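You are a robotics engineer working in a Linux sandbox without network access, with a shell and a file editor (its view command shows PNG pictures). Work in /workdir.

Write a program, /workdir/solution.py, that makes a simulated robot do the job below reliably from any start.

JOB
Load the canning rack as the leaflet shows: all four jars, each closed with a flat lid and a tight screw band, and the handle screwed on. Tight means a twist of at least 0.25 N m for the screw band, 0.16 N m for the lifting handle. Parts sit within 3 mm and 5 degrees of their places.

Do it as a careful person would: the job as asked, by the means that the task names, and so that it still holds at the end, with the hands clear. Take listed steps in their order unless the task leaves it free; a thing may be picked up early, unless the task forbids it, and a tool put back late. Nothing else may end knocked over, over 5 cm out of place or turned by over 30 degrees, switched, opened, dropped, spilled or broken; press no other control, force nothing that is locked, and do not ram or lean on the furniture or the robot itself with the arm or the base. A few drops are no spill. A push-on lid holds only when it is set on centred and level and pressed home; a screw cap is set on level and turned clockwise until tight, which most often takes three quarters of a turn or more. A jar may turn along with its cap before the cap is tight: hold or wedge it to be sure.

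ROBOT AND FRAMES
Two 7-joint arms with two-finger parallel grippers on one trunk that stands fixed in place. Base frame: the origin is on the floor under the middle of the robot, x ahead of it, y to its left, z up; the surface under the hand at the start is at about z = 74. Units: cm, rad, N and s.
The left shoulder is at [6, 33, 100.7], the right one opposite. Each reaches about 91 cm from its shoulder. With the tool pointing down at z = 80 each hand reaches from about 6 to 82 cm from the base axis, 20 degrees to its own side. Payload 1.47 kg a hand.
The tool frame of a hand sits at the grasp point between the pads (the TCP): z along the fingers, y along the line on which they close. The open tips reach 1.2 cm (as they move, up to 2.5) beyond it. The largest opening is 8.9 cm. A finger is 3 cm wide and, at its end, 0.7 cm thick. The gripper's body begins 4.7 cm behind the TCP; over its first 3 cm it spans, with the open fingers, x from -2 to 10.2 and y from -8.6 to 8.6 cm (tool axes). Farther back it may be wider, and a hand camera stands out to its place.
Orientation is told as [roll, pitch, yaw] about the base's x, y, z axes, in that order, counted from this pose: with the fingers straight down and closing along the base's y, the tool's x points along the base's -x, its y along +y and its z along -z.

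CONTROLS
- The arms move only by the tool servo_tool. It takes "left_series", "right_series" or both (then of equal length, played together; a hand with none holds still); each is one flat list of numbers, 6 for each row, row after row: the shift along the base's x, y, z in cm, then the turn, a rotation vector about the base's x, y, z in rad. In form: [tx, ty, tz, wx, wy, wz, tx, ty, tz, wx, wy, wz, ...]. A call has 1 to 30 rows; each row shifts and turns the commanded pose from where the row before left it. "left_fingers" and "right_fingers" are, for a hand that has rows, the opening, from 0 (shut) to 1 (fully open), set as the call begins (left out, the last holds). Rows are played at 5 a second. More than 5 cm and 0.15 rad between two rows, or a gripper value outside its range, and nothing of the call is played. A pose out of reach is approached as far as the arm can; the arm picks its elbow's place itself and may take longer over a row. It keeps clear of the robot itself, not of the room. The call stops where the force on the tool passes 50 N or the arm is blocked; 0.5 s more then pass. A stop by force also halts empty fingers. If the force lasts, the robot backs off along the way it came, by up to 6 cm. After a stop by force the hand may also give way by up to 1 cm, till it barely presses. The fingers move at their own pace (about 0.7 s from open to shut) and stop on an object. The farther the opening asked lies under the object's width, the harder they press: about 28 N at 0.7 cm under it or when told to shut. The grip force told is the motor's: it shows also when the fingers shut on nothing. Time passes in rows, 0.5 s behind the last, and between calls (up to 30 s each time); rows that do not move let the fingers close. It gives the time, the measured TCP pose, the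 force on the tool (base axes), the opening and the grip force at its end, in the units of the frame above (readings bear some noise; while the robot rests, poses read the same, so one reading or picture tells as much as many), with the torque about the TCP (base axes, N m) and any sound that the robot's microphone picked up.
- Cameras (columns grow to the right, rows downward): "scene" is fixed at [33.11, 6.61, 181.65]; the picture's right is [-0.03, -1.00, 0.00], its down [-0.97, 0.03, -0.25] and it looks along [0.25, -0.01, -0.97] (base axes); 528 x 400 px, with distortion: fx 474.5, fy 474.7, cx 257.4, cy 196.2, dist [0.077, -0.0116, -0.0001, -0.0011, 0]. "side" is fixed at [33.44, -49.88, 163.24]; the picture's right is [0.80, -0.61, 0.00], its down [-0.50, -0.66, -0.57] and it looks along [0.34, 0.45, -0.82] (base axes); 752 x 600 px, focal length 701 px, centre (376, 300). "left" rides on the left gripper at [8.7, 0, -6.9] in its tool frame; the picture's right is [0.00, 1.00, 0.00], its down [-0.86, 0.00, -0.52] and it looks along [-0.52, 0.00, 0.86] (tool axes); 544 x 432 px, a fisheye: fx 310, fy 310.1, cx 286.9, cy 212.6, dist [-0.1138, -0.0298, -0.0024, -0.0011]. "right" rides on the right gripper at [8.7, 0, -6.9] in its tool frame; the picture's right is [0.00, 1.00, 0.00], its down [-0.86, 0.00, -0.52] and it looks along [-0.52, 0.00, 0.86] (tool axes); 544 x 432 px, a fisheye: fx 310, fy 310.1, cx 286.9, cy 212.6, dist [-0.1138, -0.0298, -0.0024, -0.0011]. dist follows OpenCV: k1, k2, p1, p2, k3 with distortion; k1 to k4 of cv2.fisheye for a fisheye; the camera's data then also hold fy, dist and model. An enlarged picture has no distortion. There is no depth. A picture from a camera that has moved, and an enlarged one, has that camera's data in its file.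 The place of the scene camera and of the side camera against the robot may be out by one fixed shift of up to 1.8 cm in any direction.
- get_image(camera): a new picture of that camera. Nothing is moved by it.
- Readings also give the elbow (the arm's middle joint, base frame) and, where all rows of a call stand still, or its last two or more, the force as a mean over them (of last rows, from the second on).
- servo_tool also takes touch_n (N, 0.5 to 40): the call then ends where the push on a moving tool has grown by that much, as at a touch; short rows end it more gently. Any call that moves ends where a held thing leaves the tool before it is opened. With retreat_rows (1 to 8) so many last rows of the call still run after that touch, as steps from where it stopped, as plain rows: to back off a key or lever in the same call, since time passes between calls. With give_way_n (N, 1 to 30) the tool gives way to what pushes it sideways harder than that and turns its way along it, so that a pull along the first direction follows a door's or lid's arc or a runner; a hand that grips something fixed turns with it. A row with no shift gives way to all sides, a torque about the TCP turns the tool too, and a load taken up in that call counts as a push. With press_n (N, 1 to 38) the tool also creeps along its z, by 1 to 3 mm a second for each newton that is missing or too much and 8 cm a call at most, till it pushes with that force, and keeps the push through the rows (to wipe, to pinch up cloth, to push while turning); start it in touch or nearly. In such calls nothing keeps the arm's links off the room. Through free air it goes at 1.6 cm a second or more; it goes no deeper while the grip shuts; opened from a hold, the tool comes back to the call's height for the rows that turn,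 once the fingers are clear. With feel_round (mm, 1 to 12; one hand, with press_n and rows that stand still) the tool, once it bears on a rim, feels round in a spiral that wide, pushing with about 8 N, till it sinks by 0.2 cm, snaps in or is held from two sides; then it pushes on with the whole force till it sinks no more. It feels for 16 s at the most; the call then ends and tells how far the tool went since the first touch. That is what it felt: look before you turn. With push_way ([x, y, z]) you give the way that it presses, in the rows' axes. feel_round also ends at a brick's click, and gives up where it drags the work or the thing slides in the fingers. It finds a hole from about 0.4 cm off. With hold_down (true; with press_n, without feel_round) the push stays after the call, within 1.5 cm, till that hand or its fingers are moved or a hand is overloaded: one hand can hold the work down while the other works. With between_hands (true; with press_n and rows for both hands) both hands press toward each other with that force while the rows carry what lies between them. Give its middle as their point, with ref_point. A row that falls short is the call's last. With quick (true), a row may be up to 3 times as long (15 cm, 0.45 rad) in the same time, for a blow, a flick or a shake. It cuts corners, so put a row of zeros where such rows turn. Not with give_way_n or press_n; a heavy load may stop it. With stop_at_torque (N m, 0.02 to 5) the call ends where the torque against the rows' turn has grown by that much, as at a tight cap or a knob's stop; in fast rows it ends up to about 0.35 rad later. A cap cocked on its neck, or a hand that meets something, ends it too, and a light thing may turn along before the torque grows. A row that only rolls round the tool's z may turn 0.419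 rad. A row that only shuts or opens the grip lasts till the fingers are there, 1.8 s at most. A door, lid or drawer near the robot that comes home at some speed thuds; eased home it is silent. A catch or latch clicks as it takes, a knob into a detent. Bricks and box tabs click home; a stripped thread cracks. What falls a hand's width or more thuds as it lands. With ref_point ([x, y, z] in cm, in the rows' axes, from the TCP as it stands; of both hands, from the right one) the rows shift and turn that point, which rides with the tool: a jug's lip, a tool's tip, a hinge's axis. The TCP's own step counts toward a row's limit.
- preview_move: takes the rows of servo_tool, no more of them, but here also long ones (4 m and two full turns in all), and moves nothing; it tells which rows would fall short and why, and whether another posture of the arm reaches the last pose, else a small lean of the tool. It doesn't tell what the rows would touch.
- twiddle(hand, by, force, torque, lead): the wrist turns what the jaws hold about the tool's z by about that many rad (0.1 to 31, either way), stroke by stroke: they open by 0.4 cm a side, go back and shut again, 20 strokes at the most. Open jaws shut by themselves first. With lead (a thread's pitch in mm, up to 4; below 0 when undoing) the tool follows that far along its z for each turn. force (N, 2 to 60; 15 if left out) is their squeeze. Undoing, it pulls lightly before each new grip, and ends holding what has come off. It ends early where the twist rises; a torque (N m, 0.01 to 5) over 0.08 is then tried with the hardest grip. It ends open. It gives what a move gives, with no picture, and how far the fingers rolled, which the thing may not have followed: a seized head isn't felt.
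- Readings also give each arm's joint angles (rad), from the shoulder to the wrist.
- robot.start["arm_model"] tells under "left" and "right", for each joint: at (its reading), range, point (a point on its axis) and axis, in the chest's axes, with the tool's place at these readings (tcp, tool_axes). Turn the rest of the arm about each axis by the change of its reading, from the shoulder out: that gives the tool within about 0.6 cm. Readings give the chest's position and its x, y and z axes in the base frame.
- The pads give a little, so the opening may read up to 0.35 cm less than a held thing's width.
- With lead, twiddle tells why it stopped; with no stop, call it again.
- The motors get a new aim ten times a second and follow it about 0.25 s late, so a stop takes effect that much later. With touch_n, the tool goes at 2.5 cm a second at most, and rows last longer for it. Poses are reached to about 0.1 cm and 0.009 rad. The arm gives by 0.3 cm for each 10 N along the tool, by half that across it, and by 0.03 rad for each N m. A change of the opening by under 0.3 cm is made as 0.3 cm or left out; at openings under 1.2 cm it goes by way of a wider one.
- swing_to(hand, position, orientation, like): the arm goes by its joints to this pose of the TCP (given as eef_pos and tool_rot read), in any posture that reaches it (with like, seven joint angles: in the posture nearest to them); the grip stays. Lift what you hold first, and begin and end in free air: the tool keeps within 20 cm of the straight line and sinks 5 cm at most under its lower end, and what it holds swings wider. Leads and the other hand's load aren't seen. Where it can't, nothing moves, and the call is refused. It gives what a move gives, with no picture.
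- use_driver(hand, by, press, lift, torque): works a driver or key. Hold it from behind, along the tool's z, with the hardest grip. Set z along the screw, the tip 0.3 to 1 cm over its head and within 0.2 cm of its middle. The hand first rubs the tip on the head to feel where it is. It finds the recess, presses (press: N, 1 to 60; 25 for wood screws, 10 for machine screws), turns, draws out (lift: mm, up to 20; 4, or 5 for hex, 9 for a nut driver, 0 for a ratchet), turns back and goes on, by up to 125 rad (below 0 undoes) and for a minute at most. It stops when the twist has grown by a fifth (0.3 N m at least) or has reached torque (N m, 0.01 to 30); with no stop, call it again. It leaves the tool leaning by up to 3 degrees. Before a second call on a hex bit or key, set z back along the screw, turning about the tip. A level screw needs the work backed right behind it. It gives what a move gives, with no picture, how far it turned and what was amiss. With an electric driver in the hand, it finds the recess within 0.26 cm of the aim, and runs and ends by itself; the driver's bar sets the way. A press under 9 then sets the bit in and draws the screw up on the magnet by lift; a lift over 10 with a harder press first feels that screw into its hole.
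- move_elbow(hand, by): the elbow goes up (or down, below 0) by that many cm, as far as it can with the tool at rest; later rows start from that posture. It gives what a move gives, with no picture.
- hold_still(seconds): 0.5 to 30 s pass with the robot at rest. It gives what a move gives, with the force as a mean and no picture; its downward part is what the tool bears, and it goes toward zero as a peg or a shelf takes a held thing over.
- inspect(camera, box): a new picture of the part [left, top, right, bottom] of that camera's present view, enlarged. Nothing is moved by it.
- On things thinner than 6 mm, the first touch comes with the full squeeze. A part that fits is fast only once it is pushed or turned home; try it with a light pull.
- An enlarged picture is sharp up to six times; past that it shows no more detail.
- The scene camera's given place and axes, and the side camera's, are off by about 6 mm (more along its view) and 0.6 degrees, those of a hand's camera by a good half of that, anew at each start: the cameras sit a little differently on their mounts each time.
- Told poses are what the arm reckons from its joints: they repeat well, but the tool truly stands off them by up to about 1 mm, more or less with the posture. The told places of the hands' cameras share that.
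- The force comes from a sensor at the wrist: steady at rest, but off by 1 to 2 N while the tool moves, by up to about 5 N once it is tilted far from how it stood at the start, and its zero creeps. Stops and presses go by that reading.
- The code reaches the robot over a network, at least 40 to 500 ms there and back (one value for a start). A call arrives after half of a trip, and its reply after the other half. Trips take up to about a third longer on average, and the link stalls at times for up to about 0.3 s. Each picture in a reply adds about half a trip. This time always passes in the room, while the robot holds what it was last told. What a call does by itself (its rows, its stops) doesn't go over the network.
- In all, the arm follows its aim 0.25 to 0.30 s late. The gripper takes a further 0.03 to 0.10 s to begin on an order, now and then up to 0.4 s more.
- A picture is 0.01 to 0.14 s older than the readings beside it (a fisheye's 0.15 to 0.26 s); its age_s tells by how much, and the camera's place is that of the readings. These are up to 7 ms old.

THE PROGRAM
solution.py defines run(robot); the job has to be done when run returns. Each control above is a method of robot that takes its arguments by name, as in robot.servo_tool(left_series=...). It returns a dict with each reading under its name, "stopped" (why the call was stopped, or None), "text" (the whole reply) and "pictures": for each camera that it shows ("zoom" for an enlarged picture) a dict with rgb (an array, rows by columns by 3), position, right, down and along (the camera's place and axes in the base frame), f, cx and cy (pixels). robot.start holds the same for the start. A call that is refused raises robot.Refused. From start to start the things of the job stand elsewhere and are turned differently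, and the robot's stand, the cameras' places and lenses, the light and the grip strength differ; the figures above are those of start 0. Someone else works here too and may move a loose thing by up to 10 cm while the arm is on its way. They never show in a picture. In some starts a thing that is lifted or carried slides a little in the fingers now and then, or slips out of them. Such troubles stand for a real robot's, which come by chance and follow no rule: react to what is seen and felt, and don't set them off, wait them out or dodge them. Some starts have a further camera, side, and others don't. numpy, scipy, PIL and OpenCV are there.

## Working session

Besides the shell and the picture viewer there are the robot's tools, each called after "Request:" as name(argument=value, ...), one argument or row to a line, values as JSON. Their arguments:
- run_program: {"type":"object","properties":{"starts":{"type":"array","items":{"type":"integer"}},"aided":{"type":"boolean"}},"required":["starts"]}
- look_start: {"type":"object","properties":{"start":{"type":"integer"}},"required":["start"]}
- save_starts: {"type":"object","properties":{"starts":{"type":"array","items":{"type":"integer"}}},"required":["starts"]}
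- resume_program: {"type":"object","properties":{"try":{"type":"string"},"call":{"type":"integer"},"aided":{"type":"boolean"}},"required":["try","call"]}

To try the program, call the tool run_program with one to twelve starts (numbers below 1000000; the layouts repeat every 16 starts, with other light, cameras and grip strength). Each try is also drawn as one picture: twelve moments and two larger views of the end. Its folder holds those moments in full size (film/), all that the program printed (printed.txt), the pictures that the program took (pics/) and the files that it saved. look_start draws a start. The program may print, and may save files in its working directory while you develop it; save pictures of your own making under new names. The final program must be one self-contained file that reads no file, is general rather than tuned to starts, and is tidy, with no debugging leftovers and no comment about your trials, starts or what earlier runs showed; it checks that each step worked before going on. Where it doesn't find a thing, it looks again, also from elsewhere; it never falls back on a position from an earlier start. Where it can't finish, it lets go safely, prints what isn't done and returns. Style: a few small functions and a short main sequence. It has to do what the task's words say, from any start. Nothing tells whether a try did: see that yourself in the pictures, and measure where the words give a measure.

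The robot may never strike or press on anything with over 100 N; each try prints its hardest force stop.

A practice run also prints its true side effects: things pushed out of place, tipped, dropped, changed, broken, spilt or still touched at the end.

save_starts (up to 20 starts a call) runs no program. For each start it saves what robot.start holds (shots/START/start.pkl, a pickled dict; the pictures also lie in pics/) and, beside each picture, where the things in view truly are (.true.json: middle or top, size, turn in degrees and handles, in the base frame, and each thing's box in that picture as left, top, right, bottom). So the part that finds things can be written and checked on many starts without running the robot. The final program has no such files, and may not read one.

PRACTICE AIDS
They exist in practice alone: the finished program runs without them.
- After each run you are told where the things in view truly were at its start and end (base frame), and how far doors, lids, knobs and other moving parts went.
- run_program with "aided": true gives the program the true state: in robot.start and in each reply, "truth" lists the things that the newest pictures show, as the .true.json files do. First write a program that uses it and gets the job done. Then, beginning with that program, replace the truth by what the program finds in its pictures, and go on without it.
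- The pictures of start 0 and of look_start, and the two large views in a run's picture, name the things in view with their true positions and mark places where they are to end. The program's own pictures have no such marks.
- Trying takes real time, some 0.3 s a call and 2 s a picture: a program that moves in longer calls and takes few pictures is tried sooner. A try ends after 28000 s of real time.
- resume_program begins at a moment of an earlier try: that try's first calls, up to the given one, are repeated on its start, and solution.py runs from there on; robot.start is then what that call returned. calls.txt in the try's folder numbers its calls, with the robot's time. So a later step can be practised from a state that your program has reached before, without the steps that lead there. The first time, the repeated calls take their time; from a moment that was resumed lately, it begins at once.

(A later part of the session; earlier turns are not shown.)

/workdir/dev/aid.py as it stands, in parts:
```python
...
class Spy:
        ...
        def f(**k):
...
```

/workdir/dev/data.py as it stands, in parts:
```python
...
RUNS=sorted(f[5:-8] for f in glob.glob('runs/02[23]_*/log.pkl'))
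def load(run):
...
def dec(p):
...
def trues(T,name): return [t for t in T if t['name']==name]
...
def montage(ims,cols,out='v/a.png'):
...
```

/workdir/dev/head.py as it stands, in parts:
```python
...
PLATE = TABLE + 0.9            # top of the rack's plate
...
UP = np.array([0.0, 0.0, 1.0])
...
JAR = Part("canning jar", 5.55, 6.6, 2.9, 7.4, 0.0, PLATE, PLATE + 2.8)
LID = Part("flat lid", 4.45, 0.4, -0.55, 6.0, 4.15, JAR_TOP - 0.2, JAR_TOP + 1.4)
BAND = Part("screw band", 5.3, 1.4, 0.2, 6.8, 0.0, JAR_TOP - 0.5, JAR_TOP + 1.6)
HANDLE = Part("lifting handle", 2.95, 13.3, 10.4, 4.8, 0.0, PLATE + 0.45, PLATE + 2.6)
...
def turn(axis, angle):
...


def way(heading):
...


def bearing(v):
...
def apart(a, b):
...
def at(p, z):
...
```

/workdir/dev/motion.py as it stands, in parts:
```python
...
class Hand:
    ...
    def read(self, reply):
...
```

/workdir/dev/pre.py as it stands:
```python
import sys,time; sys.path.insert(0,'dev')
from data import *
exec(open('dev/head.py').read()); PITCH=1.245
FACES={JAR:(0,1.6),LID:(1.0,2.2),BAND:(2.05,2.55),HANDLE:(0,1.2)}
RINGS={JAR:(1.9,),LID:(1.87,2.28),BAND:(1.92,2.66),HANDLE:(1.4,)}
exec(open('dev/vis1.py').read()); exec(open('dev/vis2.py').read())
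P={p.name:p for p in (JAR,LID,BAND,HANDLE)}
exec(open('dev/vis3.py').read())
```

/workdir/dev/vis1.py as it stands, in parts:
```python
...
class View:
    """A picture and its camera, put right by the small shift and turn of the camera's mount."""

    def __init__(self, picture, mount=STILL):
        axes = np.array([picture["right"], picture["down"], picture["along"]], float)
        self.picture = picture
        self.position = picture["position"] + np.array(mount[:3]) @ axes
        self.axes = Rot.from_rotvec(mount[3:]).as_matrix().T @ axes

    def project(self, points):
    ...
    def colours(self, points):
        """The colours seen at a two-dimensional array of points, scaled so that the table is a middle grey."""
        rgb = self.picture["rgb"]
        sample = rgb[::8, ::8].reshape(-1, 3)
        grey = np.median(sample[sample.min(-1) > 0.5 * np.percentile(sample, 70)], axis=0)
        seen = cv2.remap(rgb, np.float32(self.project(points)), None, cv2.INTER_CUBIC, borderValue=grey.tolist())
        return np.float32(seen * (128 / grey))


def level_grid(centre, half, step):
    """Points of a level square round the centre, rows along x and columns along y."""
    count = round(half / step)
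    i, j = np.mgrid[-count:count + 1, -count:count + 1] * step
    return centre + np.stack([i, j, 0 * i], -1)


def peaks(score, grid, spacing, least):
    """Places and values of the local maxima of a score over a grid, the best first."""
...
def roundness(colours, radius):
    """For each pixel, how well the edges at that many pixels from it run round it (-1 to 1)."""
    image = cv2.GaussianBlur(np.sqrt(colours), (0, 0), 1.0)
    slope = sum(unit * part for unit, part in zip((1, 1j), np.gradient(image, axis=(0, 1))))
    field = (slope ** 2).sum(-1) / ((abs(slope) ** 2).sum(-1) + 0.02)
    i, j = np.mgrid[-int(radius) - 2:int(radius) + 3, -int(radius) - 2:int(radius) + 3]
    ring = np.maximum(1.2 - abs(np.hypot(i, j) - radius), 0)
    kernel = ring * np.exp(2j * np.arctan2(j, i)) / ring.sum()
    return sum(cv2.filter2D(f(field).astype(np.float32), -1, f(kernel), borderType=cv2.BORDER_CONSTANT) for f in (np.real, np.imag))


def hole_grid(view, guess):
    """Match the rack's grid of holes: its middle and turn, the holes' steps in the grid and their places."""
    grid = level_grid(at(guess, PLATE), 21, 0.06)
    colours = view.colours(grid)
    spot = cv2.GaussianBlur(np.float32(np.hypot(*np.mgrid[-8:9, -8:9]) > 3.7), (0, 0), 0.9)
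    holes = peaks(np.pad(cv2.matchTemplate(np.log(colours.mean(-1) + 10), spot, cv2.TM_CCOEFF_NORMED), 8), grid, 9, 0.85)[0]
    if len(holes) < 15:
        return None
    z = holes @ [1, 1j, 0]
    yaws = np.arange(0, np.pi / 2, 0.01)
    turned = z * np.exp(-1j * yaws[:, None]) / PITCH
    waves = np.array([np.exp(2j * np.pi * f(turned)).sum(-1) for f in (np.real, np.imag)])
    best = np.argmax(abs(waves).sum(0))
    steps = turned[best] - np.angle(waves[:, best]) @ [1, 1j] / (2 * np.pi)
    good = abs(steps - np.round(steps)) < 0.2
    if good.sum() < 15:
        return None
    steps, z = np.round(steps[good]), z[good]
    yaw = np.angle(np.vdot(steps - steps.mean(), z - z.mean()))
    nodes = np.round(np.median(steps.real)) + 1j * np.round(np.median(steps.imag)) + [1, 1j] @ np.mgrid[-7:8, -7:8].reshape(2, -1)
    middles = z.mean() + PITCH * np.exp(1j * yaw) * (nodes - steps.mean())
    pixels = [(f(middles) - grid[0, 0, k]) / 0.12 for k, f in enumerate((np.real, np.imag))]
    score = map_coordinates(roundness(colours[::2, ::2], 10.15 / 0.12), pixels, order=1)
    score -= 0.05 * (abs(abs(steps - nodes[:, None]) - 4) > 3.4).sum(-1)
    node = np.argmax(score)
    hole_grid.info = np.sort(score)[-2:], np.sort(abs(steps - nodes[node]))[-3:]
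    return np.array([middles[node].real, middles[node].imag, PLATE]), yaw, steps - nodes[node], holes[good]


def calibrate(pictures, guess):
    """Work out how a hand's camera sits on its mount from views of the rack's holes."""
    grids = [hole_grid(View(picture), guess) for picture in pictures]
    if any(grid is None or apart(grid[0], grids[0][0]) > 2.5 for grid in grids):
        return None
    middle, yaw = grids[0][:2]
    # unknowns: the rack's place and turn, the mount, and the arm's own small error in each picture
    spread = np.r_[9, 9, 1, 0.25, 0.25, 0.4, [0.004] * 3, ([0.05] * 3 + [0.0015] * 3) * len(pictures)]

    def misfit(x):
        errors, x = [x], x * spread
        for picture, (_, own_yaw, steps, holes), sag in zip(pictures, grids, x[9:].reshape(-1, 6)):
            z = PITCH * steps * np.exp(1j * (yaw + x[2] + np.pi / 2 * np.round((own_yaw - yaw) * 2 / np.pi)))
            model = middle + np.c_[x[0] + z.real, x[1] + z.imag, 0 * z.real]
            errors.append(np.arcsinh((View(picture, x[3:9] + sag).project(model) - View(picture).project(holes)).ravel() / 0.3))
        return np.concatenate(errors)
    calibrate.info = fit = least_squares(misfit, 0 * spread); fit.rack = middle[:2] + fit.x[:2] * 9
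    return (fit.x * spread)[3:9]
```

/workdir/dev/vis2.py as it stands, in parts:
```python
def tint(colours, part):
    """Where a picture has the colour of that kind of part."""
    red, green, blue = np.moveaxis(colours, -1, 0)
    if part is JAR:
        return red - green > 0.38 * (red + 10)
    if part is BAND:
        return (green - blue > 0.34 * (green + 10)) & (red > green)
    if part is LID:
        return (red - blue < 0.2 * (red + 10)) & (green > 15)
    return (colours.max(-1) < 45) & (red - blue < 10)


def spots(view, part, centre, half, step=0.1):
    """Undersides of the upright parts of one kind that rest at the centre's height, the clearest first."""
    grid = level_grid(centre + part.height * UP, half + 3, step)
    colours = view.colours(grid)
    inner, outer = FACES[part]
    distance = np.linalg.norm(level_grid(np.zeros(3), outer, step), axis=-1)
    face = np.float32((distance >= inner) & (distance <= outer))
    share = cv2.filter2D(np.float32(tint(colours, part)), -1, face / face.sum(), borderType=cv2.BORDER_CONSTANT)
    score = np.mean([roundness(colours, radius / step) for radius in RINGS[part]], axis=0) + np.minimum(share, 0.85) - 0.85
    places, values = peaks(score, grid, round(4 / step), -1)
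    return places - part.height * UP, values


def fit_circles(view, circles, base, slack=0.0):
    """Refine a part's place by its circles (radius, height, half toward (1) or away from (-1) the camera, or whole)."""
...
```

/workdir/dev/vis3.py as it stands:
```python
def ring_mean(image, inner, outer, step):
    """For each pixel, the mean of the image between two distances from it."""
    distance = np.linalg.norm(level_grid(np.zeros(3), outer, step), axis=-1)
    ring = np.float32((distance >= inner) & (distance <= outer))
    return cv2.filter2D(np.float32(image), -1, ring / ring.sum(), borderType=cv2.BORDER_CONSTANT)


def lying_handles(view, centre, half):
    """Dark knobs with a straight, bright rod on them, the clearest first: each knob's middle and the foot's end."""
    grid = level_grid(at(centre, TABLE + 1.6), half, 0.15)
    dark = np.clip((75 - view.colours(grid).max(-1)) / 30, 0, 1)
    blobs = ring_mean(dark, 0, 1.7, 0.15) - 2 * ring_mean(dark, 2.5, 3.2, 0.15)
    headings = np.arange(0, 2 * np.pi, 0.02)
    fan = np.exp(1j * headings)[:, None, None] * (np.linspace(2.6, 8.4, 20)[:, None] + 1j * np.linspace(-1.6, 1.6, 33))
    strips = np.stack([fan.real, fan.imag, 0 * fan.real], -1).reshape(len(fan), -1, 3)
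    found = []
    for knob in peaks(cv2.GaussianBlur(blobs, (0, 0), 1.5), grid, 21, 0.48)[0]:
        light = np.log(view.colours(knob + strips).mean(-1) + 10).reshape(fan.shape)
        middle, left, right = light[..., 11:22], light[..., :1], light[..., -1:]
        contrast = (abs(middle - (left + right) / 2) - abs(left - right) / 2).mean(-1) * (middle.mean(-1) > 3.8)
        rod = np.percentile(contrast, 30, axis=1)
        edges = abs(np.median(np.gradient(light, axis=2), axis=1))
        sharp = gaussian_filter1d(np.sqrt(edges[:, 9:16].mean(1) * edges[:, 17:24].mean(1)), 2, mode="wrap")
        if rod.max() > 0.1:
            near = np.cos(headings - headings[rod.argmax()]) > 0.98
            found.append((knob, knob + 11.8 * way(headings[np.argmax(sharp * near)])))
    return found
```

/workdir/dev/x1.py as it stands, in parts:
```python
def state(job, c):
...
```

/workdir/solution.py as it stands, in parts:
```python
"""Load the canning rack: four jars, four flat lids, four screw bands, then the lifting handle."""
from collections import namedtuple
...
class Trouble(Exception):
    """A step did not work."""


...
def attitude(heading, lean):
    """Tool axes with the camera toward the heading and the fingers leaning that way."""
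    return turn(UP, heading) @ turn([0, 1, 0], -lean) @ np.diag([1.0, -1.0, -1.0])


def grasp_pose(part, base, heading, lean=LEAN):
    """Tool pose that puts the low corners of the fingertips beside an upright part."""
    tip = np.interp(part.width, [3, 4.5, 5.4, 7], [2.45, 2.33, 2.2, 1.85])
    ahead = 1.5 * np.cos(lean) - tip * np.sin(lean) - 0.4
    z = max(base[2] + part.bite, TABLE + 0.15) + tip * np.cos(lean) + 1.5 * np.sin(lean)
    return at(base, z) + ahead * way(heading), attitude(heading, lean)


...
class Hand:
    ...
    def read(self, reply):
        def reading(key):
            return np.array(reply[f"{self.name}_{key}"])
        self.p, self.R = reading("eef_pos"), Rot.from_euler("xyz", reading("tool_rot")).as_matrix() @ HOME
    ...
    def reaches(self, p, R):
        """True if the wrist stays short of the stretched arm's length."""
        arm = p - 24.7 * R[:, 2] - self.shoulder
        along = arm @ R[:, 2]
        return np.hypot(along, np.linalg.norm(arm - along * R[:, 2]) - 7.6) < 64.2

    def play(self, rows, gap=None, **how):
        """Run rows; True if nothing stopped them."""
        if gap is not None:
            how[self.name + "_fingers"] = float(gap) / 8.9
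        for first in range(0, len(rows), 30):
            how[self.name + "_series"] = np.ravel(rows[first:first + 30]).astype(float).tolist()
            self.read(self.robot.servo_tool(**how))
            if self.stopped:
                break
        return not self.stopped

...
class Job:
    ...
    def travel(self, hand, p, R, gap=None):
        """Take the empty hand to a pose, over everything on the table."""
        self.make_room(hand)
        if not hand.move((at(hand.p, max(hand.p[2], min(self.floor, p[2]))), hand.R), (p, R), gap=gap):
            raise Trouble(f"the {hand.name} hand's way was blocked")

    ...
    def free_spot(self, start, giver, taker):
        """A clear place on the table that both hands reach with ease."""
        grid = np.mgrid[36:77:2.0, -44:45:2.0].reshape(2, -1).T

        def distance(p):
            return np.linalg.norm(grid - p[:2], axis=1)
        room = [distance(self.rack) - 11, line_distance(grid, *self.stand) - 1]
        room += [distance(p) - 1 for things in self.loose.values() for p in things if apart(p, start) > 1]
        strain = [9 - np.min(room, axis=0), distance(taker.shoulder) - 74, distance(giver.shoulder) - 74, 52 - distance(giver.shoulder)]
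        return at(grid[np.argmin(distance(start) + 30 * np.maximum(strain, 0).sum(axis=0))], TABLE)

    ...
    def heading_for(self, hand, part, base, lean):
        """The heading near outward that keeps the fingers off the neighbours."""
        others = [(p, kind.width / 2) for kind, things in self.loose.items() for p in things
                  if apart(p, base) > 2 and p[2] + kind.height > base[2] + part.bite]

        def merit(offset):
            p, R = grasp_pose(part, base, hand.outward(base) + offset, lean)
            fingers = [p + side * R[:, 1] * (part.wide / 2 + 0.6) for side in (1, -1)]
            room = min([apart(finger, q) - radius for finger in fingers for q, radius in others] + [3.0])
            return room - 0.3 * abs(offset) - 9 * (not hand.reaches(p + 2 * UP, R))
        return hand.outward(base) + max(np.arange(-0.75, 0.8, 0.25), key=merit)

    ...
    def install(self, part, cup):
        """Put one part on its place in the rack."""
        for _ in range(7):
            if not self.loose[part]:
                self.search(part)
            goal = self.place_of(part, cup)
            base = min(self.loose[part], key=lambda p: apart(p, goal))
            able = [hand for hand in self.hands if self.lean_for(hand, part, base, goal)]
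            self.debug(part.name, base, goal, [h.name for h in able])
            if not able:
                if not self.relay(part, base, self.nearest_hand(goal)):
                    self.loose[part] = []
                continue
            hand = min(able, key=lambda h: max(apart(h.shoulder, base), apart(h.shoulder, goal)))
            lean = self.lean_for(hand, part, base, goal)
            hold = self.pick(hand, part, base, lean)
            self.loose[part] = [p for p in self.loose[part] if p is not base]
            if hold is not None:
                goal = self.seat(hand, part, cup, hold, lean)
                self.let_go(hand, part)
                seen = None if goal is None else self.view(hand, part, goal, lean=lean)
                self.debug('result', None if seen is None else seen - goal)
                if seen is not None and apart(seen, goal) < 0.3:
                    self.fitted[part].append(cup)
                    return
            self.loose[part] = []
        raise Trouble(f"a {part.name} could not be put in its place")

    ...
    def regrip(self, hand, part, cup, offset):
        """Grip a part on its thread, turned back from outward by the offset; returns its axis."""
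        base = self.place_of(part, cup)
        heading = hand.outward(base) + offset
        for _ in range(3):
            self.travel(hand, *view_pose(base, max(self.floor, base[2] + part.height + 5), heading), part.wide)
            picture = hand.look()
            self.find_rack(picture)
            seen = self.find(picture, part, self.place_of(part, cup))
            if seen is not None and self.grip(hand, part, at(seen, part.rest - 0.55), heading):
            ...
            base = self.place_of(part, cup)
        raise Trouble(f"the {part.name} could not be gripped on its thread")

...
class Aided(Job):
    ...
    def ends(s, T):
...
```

```bash
cd /workdir; cat > /tmp/t.py <<'E'
exec(open('dev/pre.py').read())
S=pickle.load(open('/tmp/S.pkl','rb'))
tint0=tint
for thr in (15,35,50):
    def tint(c,part):
        if part is LID: return (c[...,0]-c[...,2]<.2*(c[...,0]+10))&(c[...,1]>thr)
        return tint0(c,part)
    for kind in ('loose','rack'):
        A=[];B=[]
        for q in S['flat lid',kind][::2]:
            v=View(dec(q['pic']) if q['pic']['rgb'].ndim<3 else q['pic'],q['mount'])
            pl,va=spots(v,LID,q['base'],3); k=np.argmin([apart(p,q['base']) for p in pl]); A.append(va[k])
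            if kind=='loose':
                b=q['base']+(q['base']-v.position)*2/(v.position-q['base'])[2]
                pl,va=spots(v,LID,b,3); k=np.argmin([apart(p,b) for p in pl]); B.append(va[k])
        print(thr,kind,np.sort(A)[:5],np.median(A),(np.sort(np.array(A)-B)[:5] if B else ''))
    o=[]
    for run in RUNS:
        p=load(run)[0]; v=View(dec(p)); t=trues(p['truth'],'lifting handle')[0]; l=trues(p['truth'],'flat lid')
        pl,va=spots(v,LID,at(t['centre'],76),8,.15); pl2,va2=spots(v,LID,at(np.mean([x['centre'] for x in l],0),76),14,.15)
        o.append((va[0],va2[3]))
    print('scene false',np.sort(np.array(o)[:,0])[-4:],'true',np.sort(np.array(o)[:,1])[:4])
E
python3 /tmp/t.py
cat > /tmp/t2.py <<'E'
exec(open('dev/pre.py').read())
for run in RUNS:
    L=load(run); known={}
    T0=[(t['name'],np.array(t['centre'])) for t in L[0]['truth']]
    for i,p in enumerate(L):
        for t in p['truth']:
            c=np.array(t['centre'])
            if t['name'] in ('lifting handle',): continue
            if c[2]>77.4 or (t['name']!='canning jar' and c[2]>76.3): continue
            if min([apart(c,q) for n,q in T0 if n==t['name']]+[99])>1.0:
                T0.append((t['name'],c)); print(run,i,p['cam'],[u[:2] for u in p['use']],t['name'],c,'prev',[(u[0],u[1],u[2]) for u in L[i-1]['use'] if len(u)>2])
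E
python3 /tmp/t2.py
```

```text
15 loose [0.72 0.72 0.73 0.74 0.75] 0.7853969 [-0.08 -0.08 -0.08 -0.07 -0.06]
15 rack [0.27 0.47 0.59 0.6  0.63] 0.72889954 
scene false [0.66 0.68 0.69 0.75] true [0.61 0.65 0.67 0.69]
35 loose [0.72 0.72 0.73 0.74 0.75] 0.7853969 [-0.08 -0.08 -0.08 -0.07 -0.06]
35 rack [0.08 0.44 0.56 0.6  0.63] 0.72889954 
scene false [0.5  0.52 0.53 0.56] true [0.61 0.65 0.67 0.69]
50 loose [0.72 0.72 0.73 0.74 0.75] 0.7853969 [-0.08 -0.08 -0.08 -0.07 -0.06]
50 rack [-0.36  0.03  0.46  0.6   0.63] 0.72889954 
scene false [0.48 0.49 0.52 0.56] true [0.61 0.65 0.67 0.69]
022_start1 1 right [('survey',)] lid stand [50.4 -8.4 75. ] prev []
022_start1 77 right [('rack',), ('find', 'lifting handle')] canning rack [72.8 -4.6 75.4] prev [('find', 'lifting handle', array([72.7 , -4.6 , 75.35]))]
022_start10 1 right [('survey',)] lid stand [51.4  9.7 75. ] prev []
022_start4 1 right [('survey',)] lid stand [48.  -6.1 75. ] prev []
022_start6 1 right [('survey',)] lid stand [52.  0. 75.] prev []
023_start16 1 right [('survey',)] lid stand [52.  5. 75.] prev []
023_start16 34 scene [('survey',)] screw band [ 59.3 -21.6  74.7] prev [('find', 'screw band', array([ 61.1, -14.5,  74. ]))]
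023_start18 1 right [('survey',)] lid stand [51.  7. 75.] prev []
023_start18 43 scene [('survey',)] screw band [ 70.3 -18.5  74.7] prev [('find', 'screw band', array([ 66. , -23.8,  74. ]))]
023_start19 1 right [('survey',)] lid stand [48.3  0.1 75. ] prev []
023_start19 73 scene [('survey',)] canning rack [66.7  5.6 75.4] prev [('find', 'screw band', array([63.25, 10.8 , 81.  ]))]
023_start21 1 right [('survey',)] lid stand [50.  -5.3 75. ] prev []
023_start21 43 right [('find', 'screw band')] canning rack [71.8 -6.8 75.4] prev [('find', 'screw band', array([ 75.23, -11.86,  81.  ]))]
023_start23 1 right [('survey',)] lid stand [53.9 -3.6 75. ] prev []
023_start23 70 left [('rack',), ('find', 'screw band')] canning rack [70.1  5.3 75.4] prev [('find', 'screw band', array([67.84, 11.13, 81.  ]))]
023_start23 72 left [('rack',), ('find', 'screw band')] canning rack [68.9  6.1 75.4] prev [('find', 'screw band', array([67.9 , 12.03, 81.  ]))]
023_start24 1 right [('survey',)] lid stand [ 52.  -14.7  75. ] prev []
023_start24 63 right [('find', 'screw band')] canning rack [68.5 -5.7 75.4] prev [('find', 'screw band', array([65.23, -0.15, 81.  ]))]
023_start25 1 right [('survey',)] lid stand [52.9 -2.  75. ] prev []
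023_start27 1 right [('survey',)] lid stand [48.6 -8.1 75. ] prev []
023_start28 1 right [('survey',)] lid stand [52.  0. 75.] prev []
023_start28 52 right [('rack',), ('find', 'screw band')] canning rack [71.7 -4.  75.4] prev [('find', 'screw band', array([76.88, -6.86, 81.  ]))]
023_start29 1 right [('survey',)] lid stand [57.3 -9.7 75. ] prev []
023_start30 1 right [('survey',)] lid stand [47.4  8.9 75. ] prev []
023_start30 10 scene [('survey',)] canning jar [66.4 17.5 77.3] prev [('find', 'canning jar', array([61.6, 20.5, 74. ]))]
023_start30 52 right [('rack',), ('find', 'screw band')] canning rack [68.3  3.2 75.4] prev [('find', 'screw band', array([72.33, -1.33, 81.  ]))]
023_start30 55 right [('find', 'screw band')] canning rack [69.9  2.7 75.4] prev [('find', 'screw band', array([72.86, -2.47, 81.  ]))]
023_start30 67 left [('rack',), ('find', 'screw band')] canning rack [67.5  4.4 75.4] prev [('find', 'screw band', array([66.86, 10.35, 81.  ]))]
023_start31 2 right [('calib',)] lid stand [55.  15.5 75. ] prev []
```

```bash
cd /workdir; python3 - <<'E'
s=open('dev/vis2.py').read()
s=s.replace("(green > 15)","(green > 30)")
s=s.replace("    return place\n","    return place, weight.mean()\n")
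open('dev/vis2.py','w').write(s)
E
cat > /tmp/t.py <<'E'
exec(open('dev/pre.py').read())
S=pickle.load(open('/tmp/S.pkl','rb'))
rng=np.random.default_rng(0)
HELD={JAR:([(1.95,6.6,1),(2.05,5.78,-1)],.3),LID:([(1.87,.4,0),(2.23,.3,0)],0),BAND:([(1.92,1.35,0),(2.7,1.3,-1),(2.7,0,1)],.3),HANDLE:([(1.9,.2,0),(1.1,.4,1)],0)}
for part,(circ,sl) in HELD.items():
  for starts in ((0,),(-.7,-.35,0,.35,.7),(-.75,-.5,-.25,0,.25,.5,.75)):
    E=[]
    for q in S[part.name,'held']*(4 if part is HANDLE else 1):
        v=View(dec(q['pic']) if q['pic']['rgb'].ndim<3 else q['pic'],q['mount'])
        hd=bearing(v.position-q['base']); Rr=turn(UP,hd)
        ref=fit_circles(v,circ,q['base'],sl)[0]
        g=q['base']+Rr@(rng.uniform(-1,1,3)*[.7,.1,.35*(sl>0)])
        b=max((fit_circles(v,circ,g+s*way(hd),sl) for s in starts),key=lambda f:f[1])[0]
        E.append(np.r_[(b-ref)@Rr,(b-q['base'])@Rr])
    E=np.array(E); print(part.name,len(starts),'bad',(np.hypot(E[:,0],E[:,1])>.08).sum(),len(E),'max',abs(E).max(0)[:3],'mean vs truth',E[:,3:].mean(0))
sh=[]
for q in S['flat lid','loose']:
    v=View(dec(q['pic']) if q['pic']['rgb'].ndim<3 else q['pic'],q['mount'])
    ring=q['base']+np.array([[r*way(a) for a in np.arange(0,6.28,.1)] for r in (2.8,3.1,3.4)])-UP
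    sh.append(1-tint(v.colours(ring),LID).mean())
print(np.sort(sh)[:5],np.sort(sh)[-5:])
H,SC=pickle.load(open('/tmp/H.pkl','rb'))
ims=[];o=[]
for q in SC:
    v=View(dec(q['pic'])); rk=at(trues(q['pic']['truth'],'canning rack')[0]['centre'],PLATE)
    g=level_grid(rk,16,0.25); pl,va=peaks(roundness(v.colours(g),10.15/.25),g,41,0)
    if q['i']==0: e0=pl[0]-rk
    else: o.append((round(float(va[0]),2),round(apart(pl[0]-rk,e0),1)))
    if q['i']==0 and q['run'][9:] in ('4','25','31','10','18','29'):
        grid=level_grid(np.array([60,0,74.]),62,.4)
        light=cv2.GaussianBlur(np.log(v.colours(grid).mean(-1)+10),(0,0),1); m=np.hypot(*np.gradient(light))>.04
        im=v.colours(grid)*1.3; im[m]=[0,0,255]; ims.append(im[::-1,::-1][50:-50])
print(sorted(set(o))); montage(ims,3)
E
python3 /tmp/t.py
```

```text
canning jar 1 bad 35 70 max [1.12 0.4  0.94] mean vs truth [ 0.13 -0.    0.15]
canning jar 5 bad 1 70 max [0.72 0.02 0.88] mean vs truth [-0.04 -0.03 -0.  ]
canning jar 7 bad 0 70 max [0.03 0.01 0.07] mean vs truth [-0.05 -0.03 -0.02]
flat lid 1 bad 21 65 max [0.45 0.22 0.  ] mean vs truth [ 0.03 -0.04  0.  ]
flat lid 5 bad 2 65 max [0.13 0.04 0.  ] mean vs truth [ 0.01 -0.04 -0.  ]
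flat lid 7 bad 2 65 max [0.13 0.04 0.  ] mean vs truth [ 0.01 -0.04 -0.  ]
screw band 1 bad 20 64 max [0.98 0.5  1.  ] mean vs truth [0.08 0.01 0.04]
screw band 5 bad 1 64 max [0.13 0.1  0.05] mean vs truth [-0.03 -0.    0.02]
screw band 7 bad 0 64 max [0.02 0.04 0.04] mean vs truth [-0.03 -0.    0.02]
lifting handle 1 bad 26 48 max [0.93 0.68 0.  ] mean vs truth [-0.06 -0.02 -0.  ]
lifting handle 5 bad 5 48 max [0.15 0.21 0.  ] mean vs truth [0.03 0.01 0.  ]
lifting handle 7 bad 6 48 max [0.73 0.57 0.  ] mean vs truth [ 0.01 -0.01  0.  ]
[0.6  0.61 0.61 0.61 0.61] [0.63 0.63 0.63 0.65 0.65]
[(0.48, np.float64(1.7)), (0.51, np.float64(0.9)), (0.59, np.float64(0.3)), (0.63, np.float64(0.1)), (0.68, np.float64(0.3)), (0.69, np.float64(0.3)), (0.7, np.float64(0.2)), (0.71, np.float64(0.1)), (0.73, np.float64(0.1)), (0.73, np.float64(0.2)), (0.74, np.float64(0.1)), (0.75, np.float64(0.1)), (0.76, np.float64(0.1)), (0.76, np.float64(0.2)), (0.76, np.float64(0.3)), (0.76, np.float64(0.4)), (0.77, np.float64(0.3)), (0.78, np.float64(0.0)), (0.78, np.float64(0.1)), (0.78, np.float64(0.2)), (0.79, np.float64(0.0)), (0.79, np.float64(0.1)), (0.79, np.float64(0.3)), (0.8, np.float64(0.1)), (0.8, np.float64(0.2)), (0.81, np.float64(0.2)), (0.81, np.float64(0.3)), (0.83, np.float64(0.0)), (0.84, np.float64(0.1)), (0.84, np.float64(0.3)), (0.85, np.float64(0.3)), (0.88, np.float64(0.2)), (0.88, np.float64(0.3))]
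```

View /workdir/v/a.png

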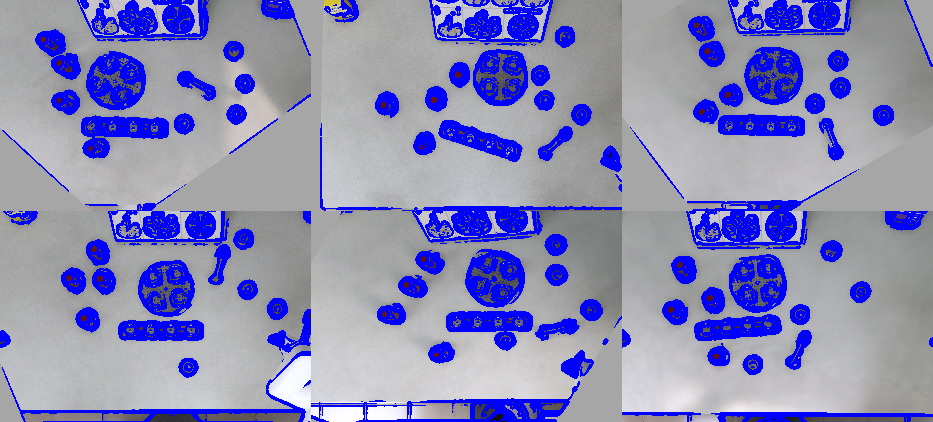

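```bash
cd /workdir; cat > /tmp/t.py <<'E'
exec(open('dev/pre.py').read())
S=pickle.load(open('/tmp/S.pkl','rb'))
for name in P:
    a=np.array([[q['pic']['state'][q['pic']['cam']+'_'+k] for k in('finger_gap','grip_force')] for q in S[name,'held']]); print(name,a.min(0),a.max(0))
a=np.array([[q['pic']['state'][q['pic']['cam']+'_'+k] for k in('finger_gap','grip_force')] for q in S['flat lid','loose']]); print('open',a.min(0),a.max(0))
E
python3 /tmp/t.py; cat runs/023_start*/printed.txt | grep -a ' high ' | awk '{printf "%.1f\n",$3}' | sort -n | uniq -c | tr '\n' ';'; echo; cat runs/023_start*/printed.txt | grep -a 'stroke' | grep -a True | head -20; head -c 1200 runs/023_start16/calls.txt; python3 -c "
import pickle; s=pickle.load(open('shots/3/start.pkl','rb')); print(s.keys(), s['pictures'].keys()); print(s['arm_model']['left']['range'])"
```

```text
canning jar [ 5.47 23.6 ] [ 5.62 28.6 ]
flat lid [ 4.4 15.4] [ 4.54 19.2 ]
screw band [ 5.24 23.5 ] [ 5.37 28.9 ]
lifting handle [ 2.88 23.7 ] [ 2.99 28.3 ]
open [5.95 0.  ] [6.09 0.3 ]
      9 -0.1;     40 -0.0;     39 0.0;     14 0.1;      2 0.3;      5 0.4;     10 0.5;     23 0.6;      8 0.7;      3 0.8;      1 1.0;      5 1.6;
481 stroke 1.4 2.625023145994068 [-0.06 -0.14 -0.21] True
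470 stroke 1.4 2.699995852411897 [ 0.04 -0.04 -0.23] True
503 stroke 1.4 2.7826311430843242 [-0.04 -0.02 -0.27] True
495 stroke 1.4 2.5961516405223253 [ 0.04  0.1  -0.11] True
434 stroke 1.4 2.6592505720783275 [ 0.23  0.26 -0.22] True
468 stroke 1.4 2.7803049743839705 [-0.12 -0.06 -0.35] True
636 stroke 1.4 2.6950362042203637 [-0.1  -0.06 -0.28] True
473 stroke 1.2 1.7303698056957564 [-0.33  0.31 -0.23] True
1 3.7 s swing_to
2 7.6 s swing_to
3 7.8 s get_image
4 10.8 s servo_tool
5 11.0 s get_image
6 13.9 s servo_tool
7 14.0 s get_image
8 16.6 s servo_tool
9 16.8 s get_image
10 19.4 s servo_tool
11 19.6 s get_image
12 21.6 s servo_tool
13 24.9 s swing_to
14 27.6 s servo_tool
15 27.8 s get_image
16 31.0 s servo_tool
17 31.1 s get_image
18 33.8 s servo_tool
19 33.9 s get_image
20 36.5 s servo_tool
21 36.7 s get_image
22 39.0 s servo_tool
23 39.1 s get_image
24 40.6 s servo_tool
25 43.5 s servo_tool
26 45.2 s servo_tool
27 48.3 s servo_tool
28 48.5 s get_image
29 49.7 s servo_tool
30 53.6 s servo_tool
31 55.5 s servo_tool
32 57.2 s servo_tool
33 57.4 s get_image
34 60.3 s servo_tool
35 60.5 s get_image
36 61.9 s servo_tool
37 64.8 s servo_tool
38 66.9 s servo_tool
39 70.4 s servo_tool
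40 70.6 s get_image
41 71.8 s servo_tool
42 75.9 s servo_tool
43 77.8 s servo_tool
44 79.6 s servo_tool
45 79.8 s get_image
46 82.7 s servo_tool
47 82.9 s get_image
48 84.3 s servo_tool
49 87.2 s servo_tool
50 88.9 s servo_tool
51 92.6 s servo_tool
52 92.8 s get_image
53 94.0 s servo_tool
54 97.8 s servo_tool
55 99.7 s servo_tool
56 101.4 s servo_tool
57 101.6 s get_image
58 104.8 s servo_tool
59 105.0 s get_dict_keys(['stopped', 'text', 't', 'left_eef_pos', 'left_tool_rot', 'left_ft_force', 'left_wrist_torque', 'left_finger_gap', 'left_grip_force', 'left_joint angles', 'left_elbow', 'right_eef_pos', 'right_tool_rot', 'right_ft_force', 'right_wrist_torque', 'right_finger_gap', 'right_grip_force', 'right_joint angles', 'right_elbow', 'chest position', 'chest axes', 'pictures', 'arm_model']) dict_keys(['scene', 'right', 'left', 'side'])
[[-3.05433, 3.05433], [-2.02458, 2.05949], [-3.05433, 3.05433], [-0.05236, 3.15905], [-3.05433, 3.05433], [-1.65806, 3.10669], [-3.05433, 3.05433]]
```

```bash
cd /workdir; cat > dev/main.py <<'E'
"""Load the canning rack: four jars, four flat lids, four screw bands, then the lifting handle."""
from collections import namedtuple

import cv2
import numpy as np
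from scipy.ndimage import gaussian_filter1d, map_coordinates, maximum_filter
from scipy.optimize import least_squares
from scipy.spatial import cKDTree
from scipy.spatial.transform import Rotation as Rot

TABLE = 74.0
PEGS = TABLE + 2.0             # the lids lie on the pegs of a wooden stand
PLATE = TABLE + 0.9            # top of the rack's plate
PITCH = 1.245                  # of the holes in that plate
JAR_TOP = PLATE + 6.6          # mouth of a jar that stands in its cup
LEAN = 0.45                    # the fingers lean outward: more reach, and the camera looks down
CAMERA = np.array([8.7, 0.0, -6.9])
MIDDLE = np.array([60.0, 0.0, TABLE])
HOME = np.diag([-1.0, 1.0, -1.0])
UP = np.array([0.0, 0.0, 1.0])
STILL = [0.0] * 6

# bite: height of the fingertips over the part's underside; wide, shut: finger openings;
# rest: height of its underside on the rack before it is screwed; over: the same just before it is lowered;
# proud: how far above its rest the lowering may end
Part = namedtuple("Part", "name width height bite wide shut rest over proud")
JAR = Part("canning jar", 5.55, 6.6, 2.9, 7.4, 0.0, PLATE, PLATE + 2.8, 0.8)
LID = Part("flat lid", 4.45, 0.4, -0.55, 6.0, 4.15, JAR_TOP - 0.2, JAR_TOP + 1.4, 0.9)
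BAND = Part("screw band", 5.3, 1.4, 0.2, 6.8, 0.0, JAR_TOP - 0.5, JAR_TOP + 1.6, 0.4)
HANDLE = Part("lifting handle", 2.95, 13.3, 10.4, 4.8, 0.0, PLATE + 0.45, PLATE + 2.6, 0.4)

# face: radii between which the top has the part's tint; rings: radii of its edges; least: score that counts;
# top, held: circles (see fit_circles) seen from above, and in the fingers; slide: how far it may slip in them
Look = namedtuple("Look", "face rings least top held slide")
LOOKS = {
    JAR: Look((0, 1.6), (1.9,), 0.6, [(1.9, 6.6, 0)], [(1.95, 6.6, 1), (2.05, 5.72, -1)], 0.3),
    LID: Look((1.0, 2.2), (1.87, 2.28), 0.58, [(1.87, 0.4, 0)], [(1.87, 0.4, 0), (2.23, 0.3, 0)], 0.0),
    BAND: Look((2.05, 2.55), (1.92, 2.66), 0.55, [(1.92, 1.4, 0), (2.66, 1.4, 0)],
               [(1.92, 1.35, 0), (2.7, 1.3, -1), (2.7, 0, 1)], 0.3),
    HANDLE: Look((0, 1.2), (1.4,), 0.62, [(1.4, 13.3, 0)], [(1.9, 0.2, 0), (1.1, 0.4, 1)], 0.0),
}


class Trouble(Exception):
    """A step did not work."""


# ---------------------------------------------------------------- geometry

def turn(axis, angle):
    return Rot.from_rotvec(np.asarray(axis, float) * angle).as_matrix()


def way(heading):
    return np.array([np.cos(heading), np.sin(heading), 0.0])


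def bearing(v):
    return np.arctan2(v[1], v[0])


def apart(a, b):
    return np.hypot(a[0] - b[0], a[1] - b[1])


def at(p, z):
    return np.array([p[0], p[1], z], float)


def line_distance(p, a, b):
    """Distance on the table from the point p to the stretch from a to b."""
    p, stretch = (p - a)[:2], (b - a)[:2]
    return apart(p, stretch * np.clip(p @ stretch / max(stretch @ stretch, 1e-9), 0, 1))


def attitude(heading, lean):
    """Tool axes with the camera toward the heading and the fingers leaning that way."""
    return turn(UP, heading) @ turn([0, 1, 0], -lean) @ np.diag([1.0, -1.0, -1.0])


def grasp_pose(part, base, heading, lean=LEAN):
    """Tool pose that puts the low corners of the fingertips beside an upright part."""
    tip = np.interp(part.width, [3, 4.5, 5.4, 7], [2.45, 2.33, 2.2, 1.85])
    ahead = 1.5 * np.cos(lean) - tip * np.sin(lean) - 0.4
    z = max(base[2] + part.bite, TABLE + 0.15) + tip * np.cos(lean) + 1.5 * np.sin(lean)
    return at(base, z) + ahead * way(heading), attitude(heading, lean)


def rod_poses(knob, foot, outward):
    """Tool poses on the lying handle: first the one from which it can be stood up, then far-reaching ones."""
    heading = bearing(knob - foot)
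    along = heading if np.cos(heading - outward) > 0 else heading + np.pi
    middle = (knob + foot) / 2 - 1.5 * way(along)
    grips = [(knob - 4.2 * way(heading), attitude(heading, -LEAN))]
    grips += [(middle, turn(way(outward - np.pi / 2), lean) @ attitude(along, 0)) for lean in (0.0, 0.15, 0.3)]
    grips += [(middle, attitude(along, lean)) for lean in (0.5, 0.8)]
    poses = []
    for point, R in grips:
        tips = -2.45 * R[2, 2] + 1.5 * abs(R[2, 0]) + 2.2 * abs(R[2, 1])
        poses.append((at(point, TABLE + 1.7) + R[:, 2] * (tips - 1.35) / R[2, 2], R))
    return poses


# ---------------------------------------------------------------- seeing

class View:
    """A picture and its camera, put right by the small shift and turn of the camera's mount."""

    def __init__(self, picture, mount=STILL):
        axes = np.array([picture["right"], picture["down"], picture["along"]], float)
        self.picture = picture
        self.position = picture["position"] + np.array(mount[:3]) @ axes
        self.axes = Rot.from_rotvec(mount[3:]).as_matrix().T @ axes

    def project(self, points):
        lens = self.picture
        x, y, z = np.moveaxis((points - self.position) @ self.axes.T, -1, 0)
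        k, off = lens.get("dist", [0] * 5), np.hypot(x, y) + 1e-9
        if lens.get("model") == "fisheye":
            angle = np.arctan2(off, z)
            scale = angle * np.polyval([*k[3::-1], 1], np.minimum(angle, 1.2) ** 2) / off
            u, v = x * scale, y * scale
        else:
            u, v = x / z, y / z
            r2 = np.minimum(u * u + v * v, 2)
            scale = np.polyval([k[4], k[1], k[0], 1], r2)
            u, v = (u * scale + 2 * k[2] * u * v + k[3] * (r2 + 2 * u * u),
                    v * scale + 2 * k[3] * u * v + k[2] * (r2 + 2 * v * v))
        return np.stack([lens["f"] * u + lens["cx"], lens.get("fy", lens["f"]) * v + lens["cy"]], -1)

    def colours(self, points):
        """The colours seen at a two-dimensional array of points, scaled so that the table is a middle grey."""
        rgb = self.picture["rgb"]
        sample = rgb[::8, ::8].reshape(-1, 3)
        grey = np.median(sample[sample.min(-1) > 0.5 * np.percentile(sample, 70)], axis=0)
        seen = cv2.remap(rgb, np.float32(self.project(points)), None, cv2.INTER_CUBIC, borderValue=grey.tolist())
        return np.float32(seen * (128 / grey))

    def light(self, points):
        return np.log(self.colours(points).mean(-1) + 10)


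def level_grid(centre, half, step):
    """Points of a level square round the centre, rows along x and columns along y."""
    count = round(half / step)
    i, j = np.mgrid[-count:count + 1, -count:count + 1] * step
    return centre + np.stack([i, j, 0 * i], -1)


def peaks(score, grid, spacing, least):
    """Places of the local maxima of a score over a grid, the best first."""
    tops = (score == maximum_filter(score, spacing)) & (score > least)
    tops[[0, -1]] = tops[:, [0, -1]] = False
    i, j = np.nonzero(tops)
    places, values, step = grid[i, j], score[i, j], grid[1, 0, 0] - grid[0, 0, 0]
    for axis, (di, dj) in enumerate(np.eye(2, dtype=int)):
        before, after = score[i - di, j - dj], score[i + di, j + dj]
        places[:, axis] += step * (after - before) / (2 * (2 * values - before - after) + 1e-9)
    return places[np.argsort(-values)]


def ring_mean(image, inner, outer, step):
    """For each pixel, the mean of the image between two distances from it."""
    distance = np.linalg.norm(level_grid(np.zeros(3), outer, step), axis=-1)
    ring = np.float32((distance >= inner) & (distance <= outer))
    return cv2.filter2D(np.float32(image), -1, ring / ring.sum(), borderType=cv2.BORDER_CONSTANT)


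def roundness(colours, radius):
    """For each pixel, how well the edges at that many pixels from it run round it (-1 to 1)."""
    image = cv2.GaussianBlur(np.sqrt(colours), (0, 0), 1.0)
    slope = sum(unit * part for unit, part in zip((1, 1j), np.gradient(image, axis=(0, 1))))
    field = (slope ** 2).sum(-1) / ((abs(slope) ** 2).sum(-1) + 0.02)
    i, j = np.mgrid[-int(radius) - 2:int(radius) + 3, -int(radius) - 2:int(radius) + 3]
    ring = np.maximum(1.2 - abs(np.hypot(i, j) - radius), 0)
    kernel = ring * np.exp(2j * np.arctan2(j, i)) / ring.sum()
    return sum(cv2.filter2D(np.float32(f(field)), -1, f(kernel), borderType=cv2.BORDER_CONSTANT)
               for f in (np.real, np.imag))


def tint(colours, part):
    """Where a picture has the colour of that kind of part: jam red, gold, steel grey or black."""
    red, green, blue = np.moveaxis(colours, -1, 0)
    if part is JAR:
        return red - green > 0.38 * (red + 10)
    if part is BAND:
        return (green - blue > 0.34 * (green + 10)) & (red > green)
    if part is LID:
        return (red - blue < 0.2 * (red + 10)) & (green > 30)
    return (colours.max(-1) < 45) & (red - blue < 10)


def spots(view, part, centre, half, least, step=0.1):
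    """Undersides of the upright parts of one kind that rest at the centre's height, the clearest first."""
    grid = level_grid(centre + part.height * UP, half + 3, step)
    colours = view.colours(grid)
    share = ring_mean(tint(colours, part), *LOOKS[part].face, step)
    edges = np.mean([roundness(colours, radius / step) for radius in LOOKS[part].rings], axis=0)
    return list(peaks(edges + np.minimum(share - 0.85, 0), grid, round(4 / step), least) - part.height * UP)


def fit_circles(view, circles, base, slide=0.0):
    """Refine a part's place by its circles; returns the place and how clear the circles are there.

    A circle is a radius, a height and the half that is seen: the near one (1), the far one (-1) or both (0).
    """
    facing = bearing(view.position - base)
    rims = np.array([[*way(angle + facing), *(radius * way(angle + facing) + height * UP)]
                     for radius, height, half in circles
                     for angle in np.arange(0, 2 * np.pi, 0.1 / radius) if half * np.cos(angle) >= 0])
    normals, offsets, place, stiff = rims[:, :3], rims[:, 3:], np.array(base, float), 0.3 / (slide + 1e-6)
    for width in (0.16, 0.12, 0.1, 0.08, 0.08, 0.08, 0.08, 0.08):
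        span = np.linspace(-2.5, 2.5, 21) * width
        profiles = np.sqrt(view.colours(place + offsets[:, None] + span[:, None] * normals[:, None]))
        energy = (np.gradient(profiles, span, axis=1) ** 2).sum(-1) * np.exp(-(span / width) ** 2 / 2)
        weight = np.sqrt(energy.mean(1) / (energy.mean(1) + 10))
        misses = 1.3 * (energy @ span) / (energy.sum(1) + 1e-6)
        rays = place + offsets - view.position
        effect = np.c_[normals[:, :2], -(rays * normals).sum(1) / rays[:, 2]]
        place += np.linalg.lstsq(np.r_[effect * weight[:, None], [stiff * UP]],
                                 np.r_[misses * weight, stiff * (base[2] - place[2])], rcond=None)[0]
    return place, weight.mean()


def held_place(view, part, guess):
    """Where the underside of the part in the fingers is; it may have slid along them."""
    look, along = LOOKS[part], way(bearing(view.position - guess))
    fits = [fit_circles(view, look.held, guess + shift * along, look.slide) for shift in np.linspace(-0.75, 0.75, 7)]
    return max(fits, key=lambda fit: fit[1] - 0.03 * apart(fit[0], guess))[0]


def lid_level(view, place):
    """The height of a loose lid: on its peg if the stand's wood shows round it, else on the table."""
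    ring = np.array([[radius * way(angle) for angle in np.arange(0, 6.2, 0.1)] for radius in (2.8, 3.1, 3.4)])
    return PEGS if tint(view.colours(at(place, PEGS - 1) + ring), LID).mean() < 0.62 else TABLE


def lying_handles(view, centre, half):
    """Dark knobs with a straight, bright rod on them, the clearest first: each knob's middle and the foot's end."""
    grid = level_grid(at(centre, TABLE + 1.6), half, 0.15)
    dark = np.clip((75 - view.colours(grid).max(-1)) / 30, 0, 1)
    blobs = ring_mean(dark, 0, 1.7, 0.15) - 2 * ring_mean(dark, 2.5, 3.2, 0.15)
    headings = np.arange(0, 2 * np.pi, 0.02)
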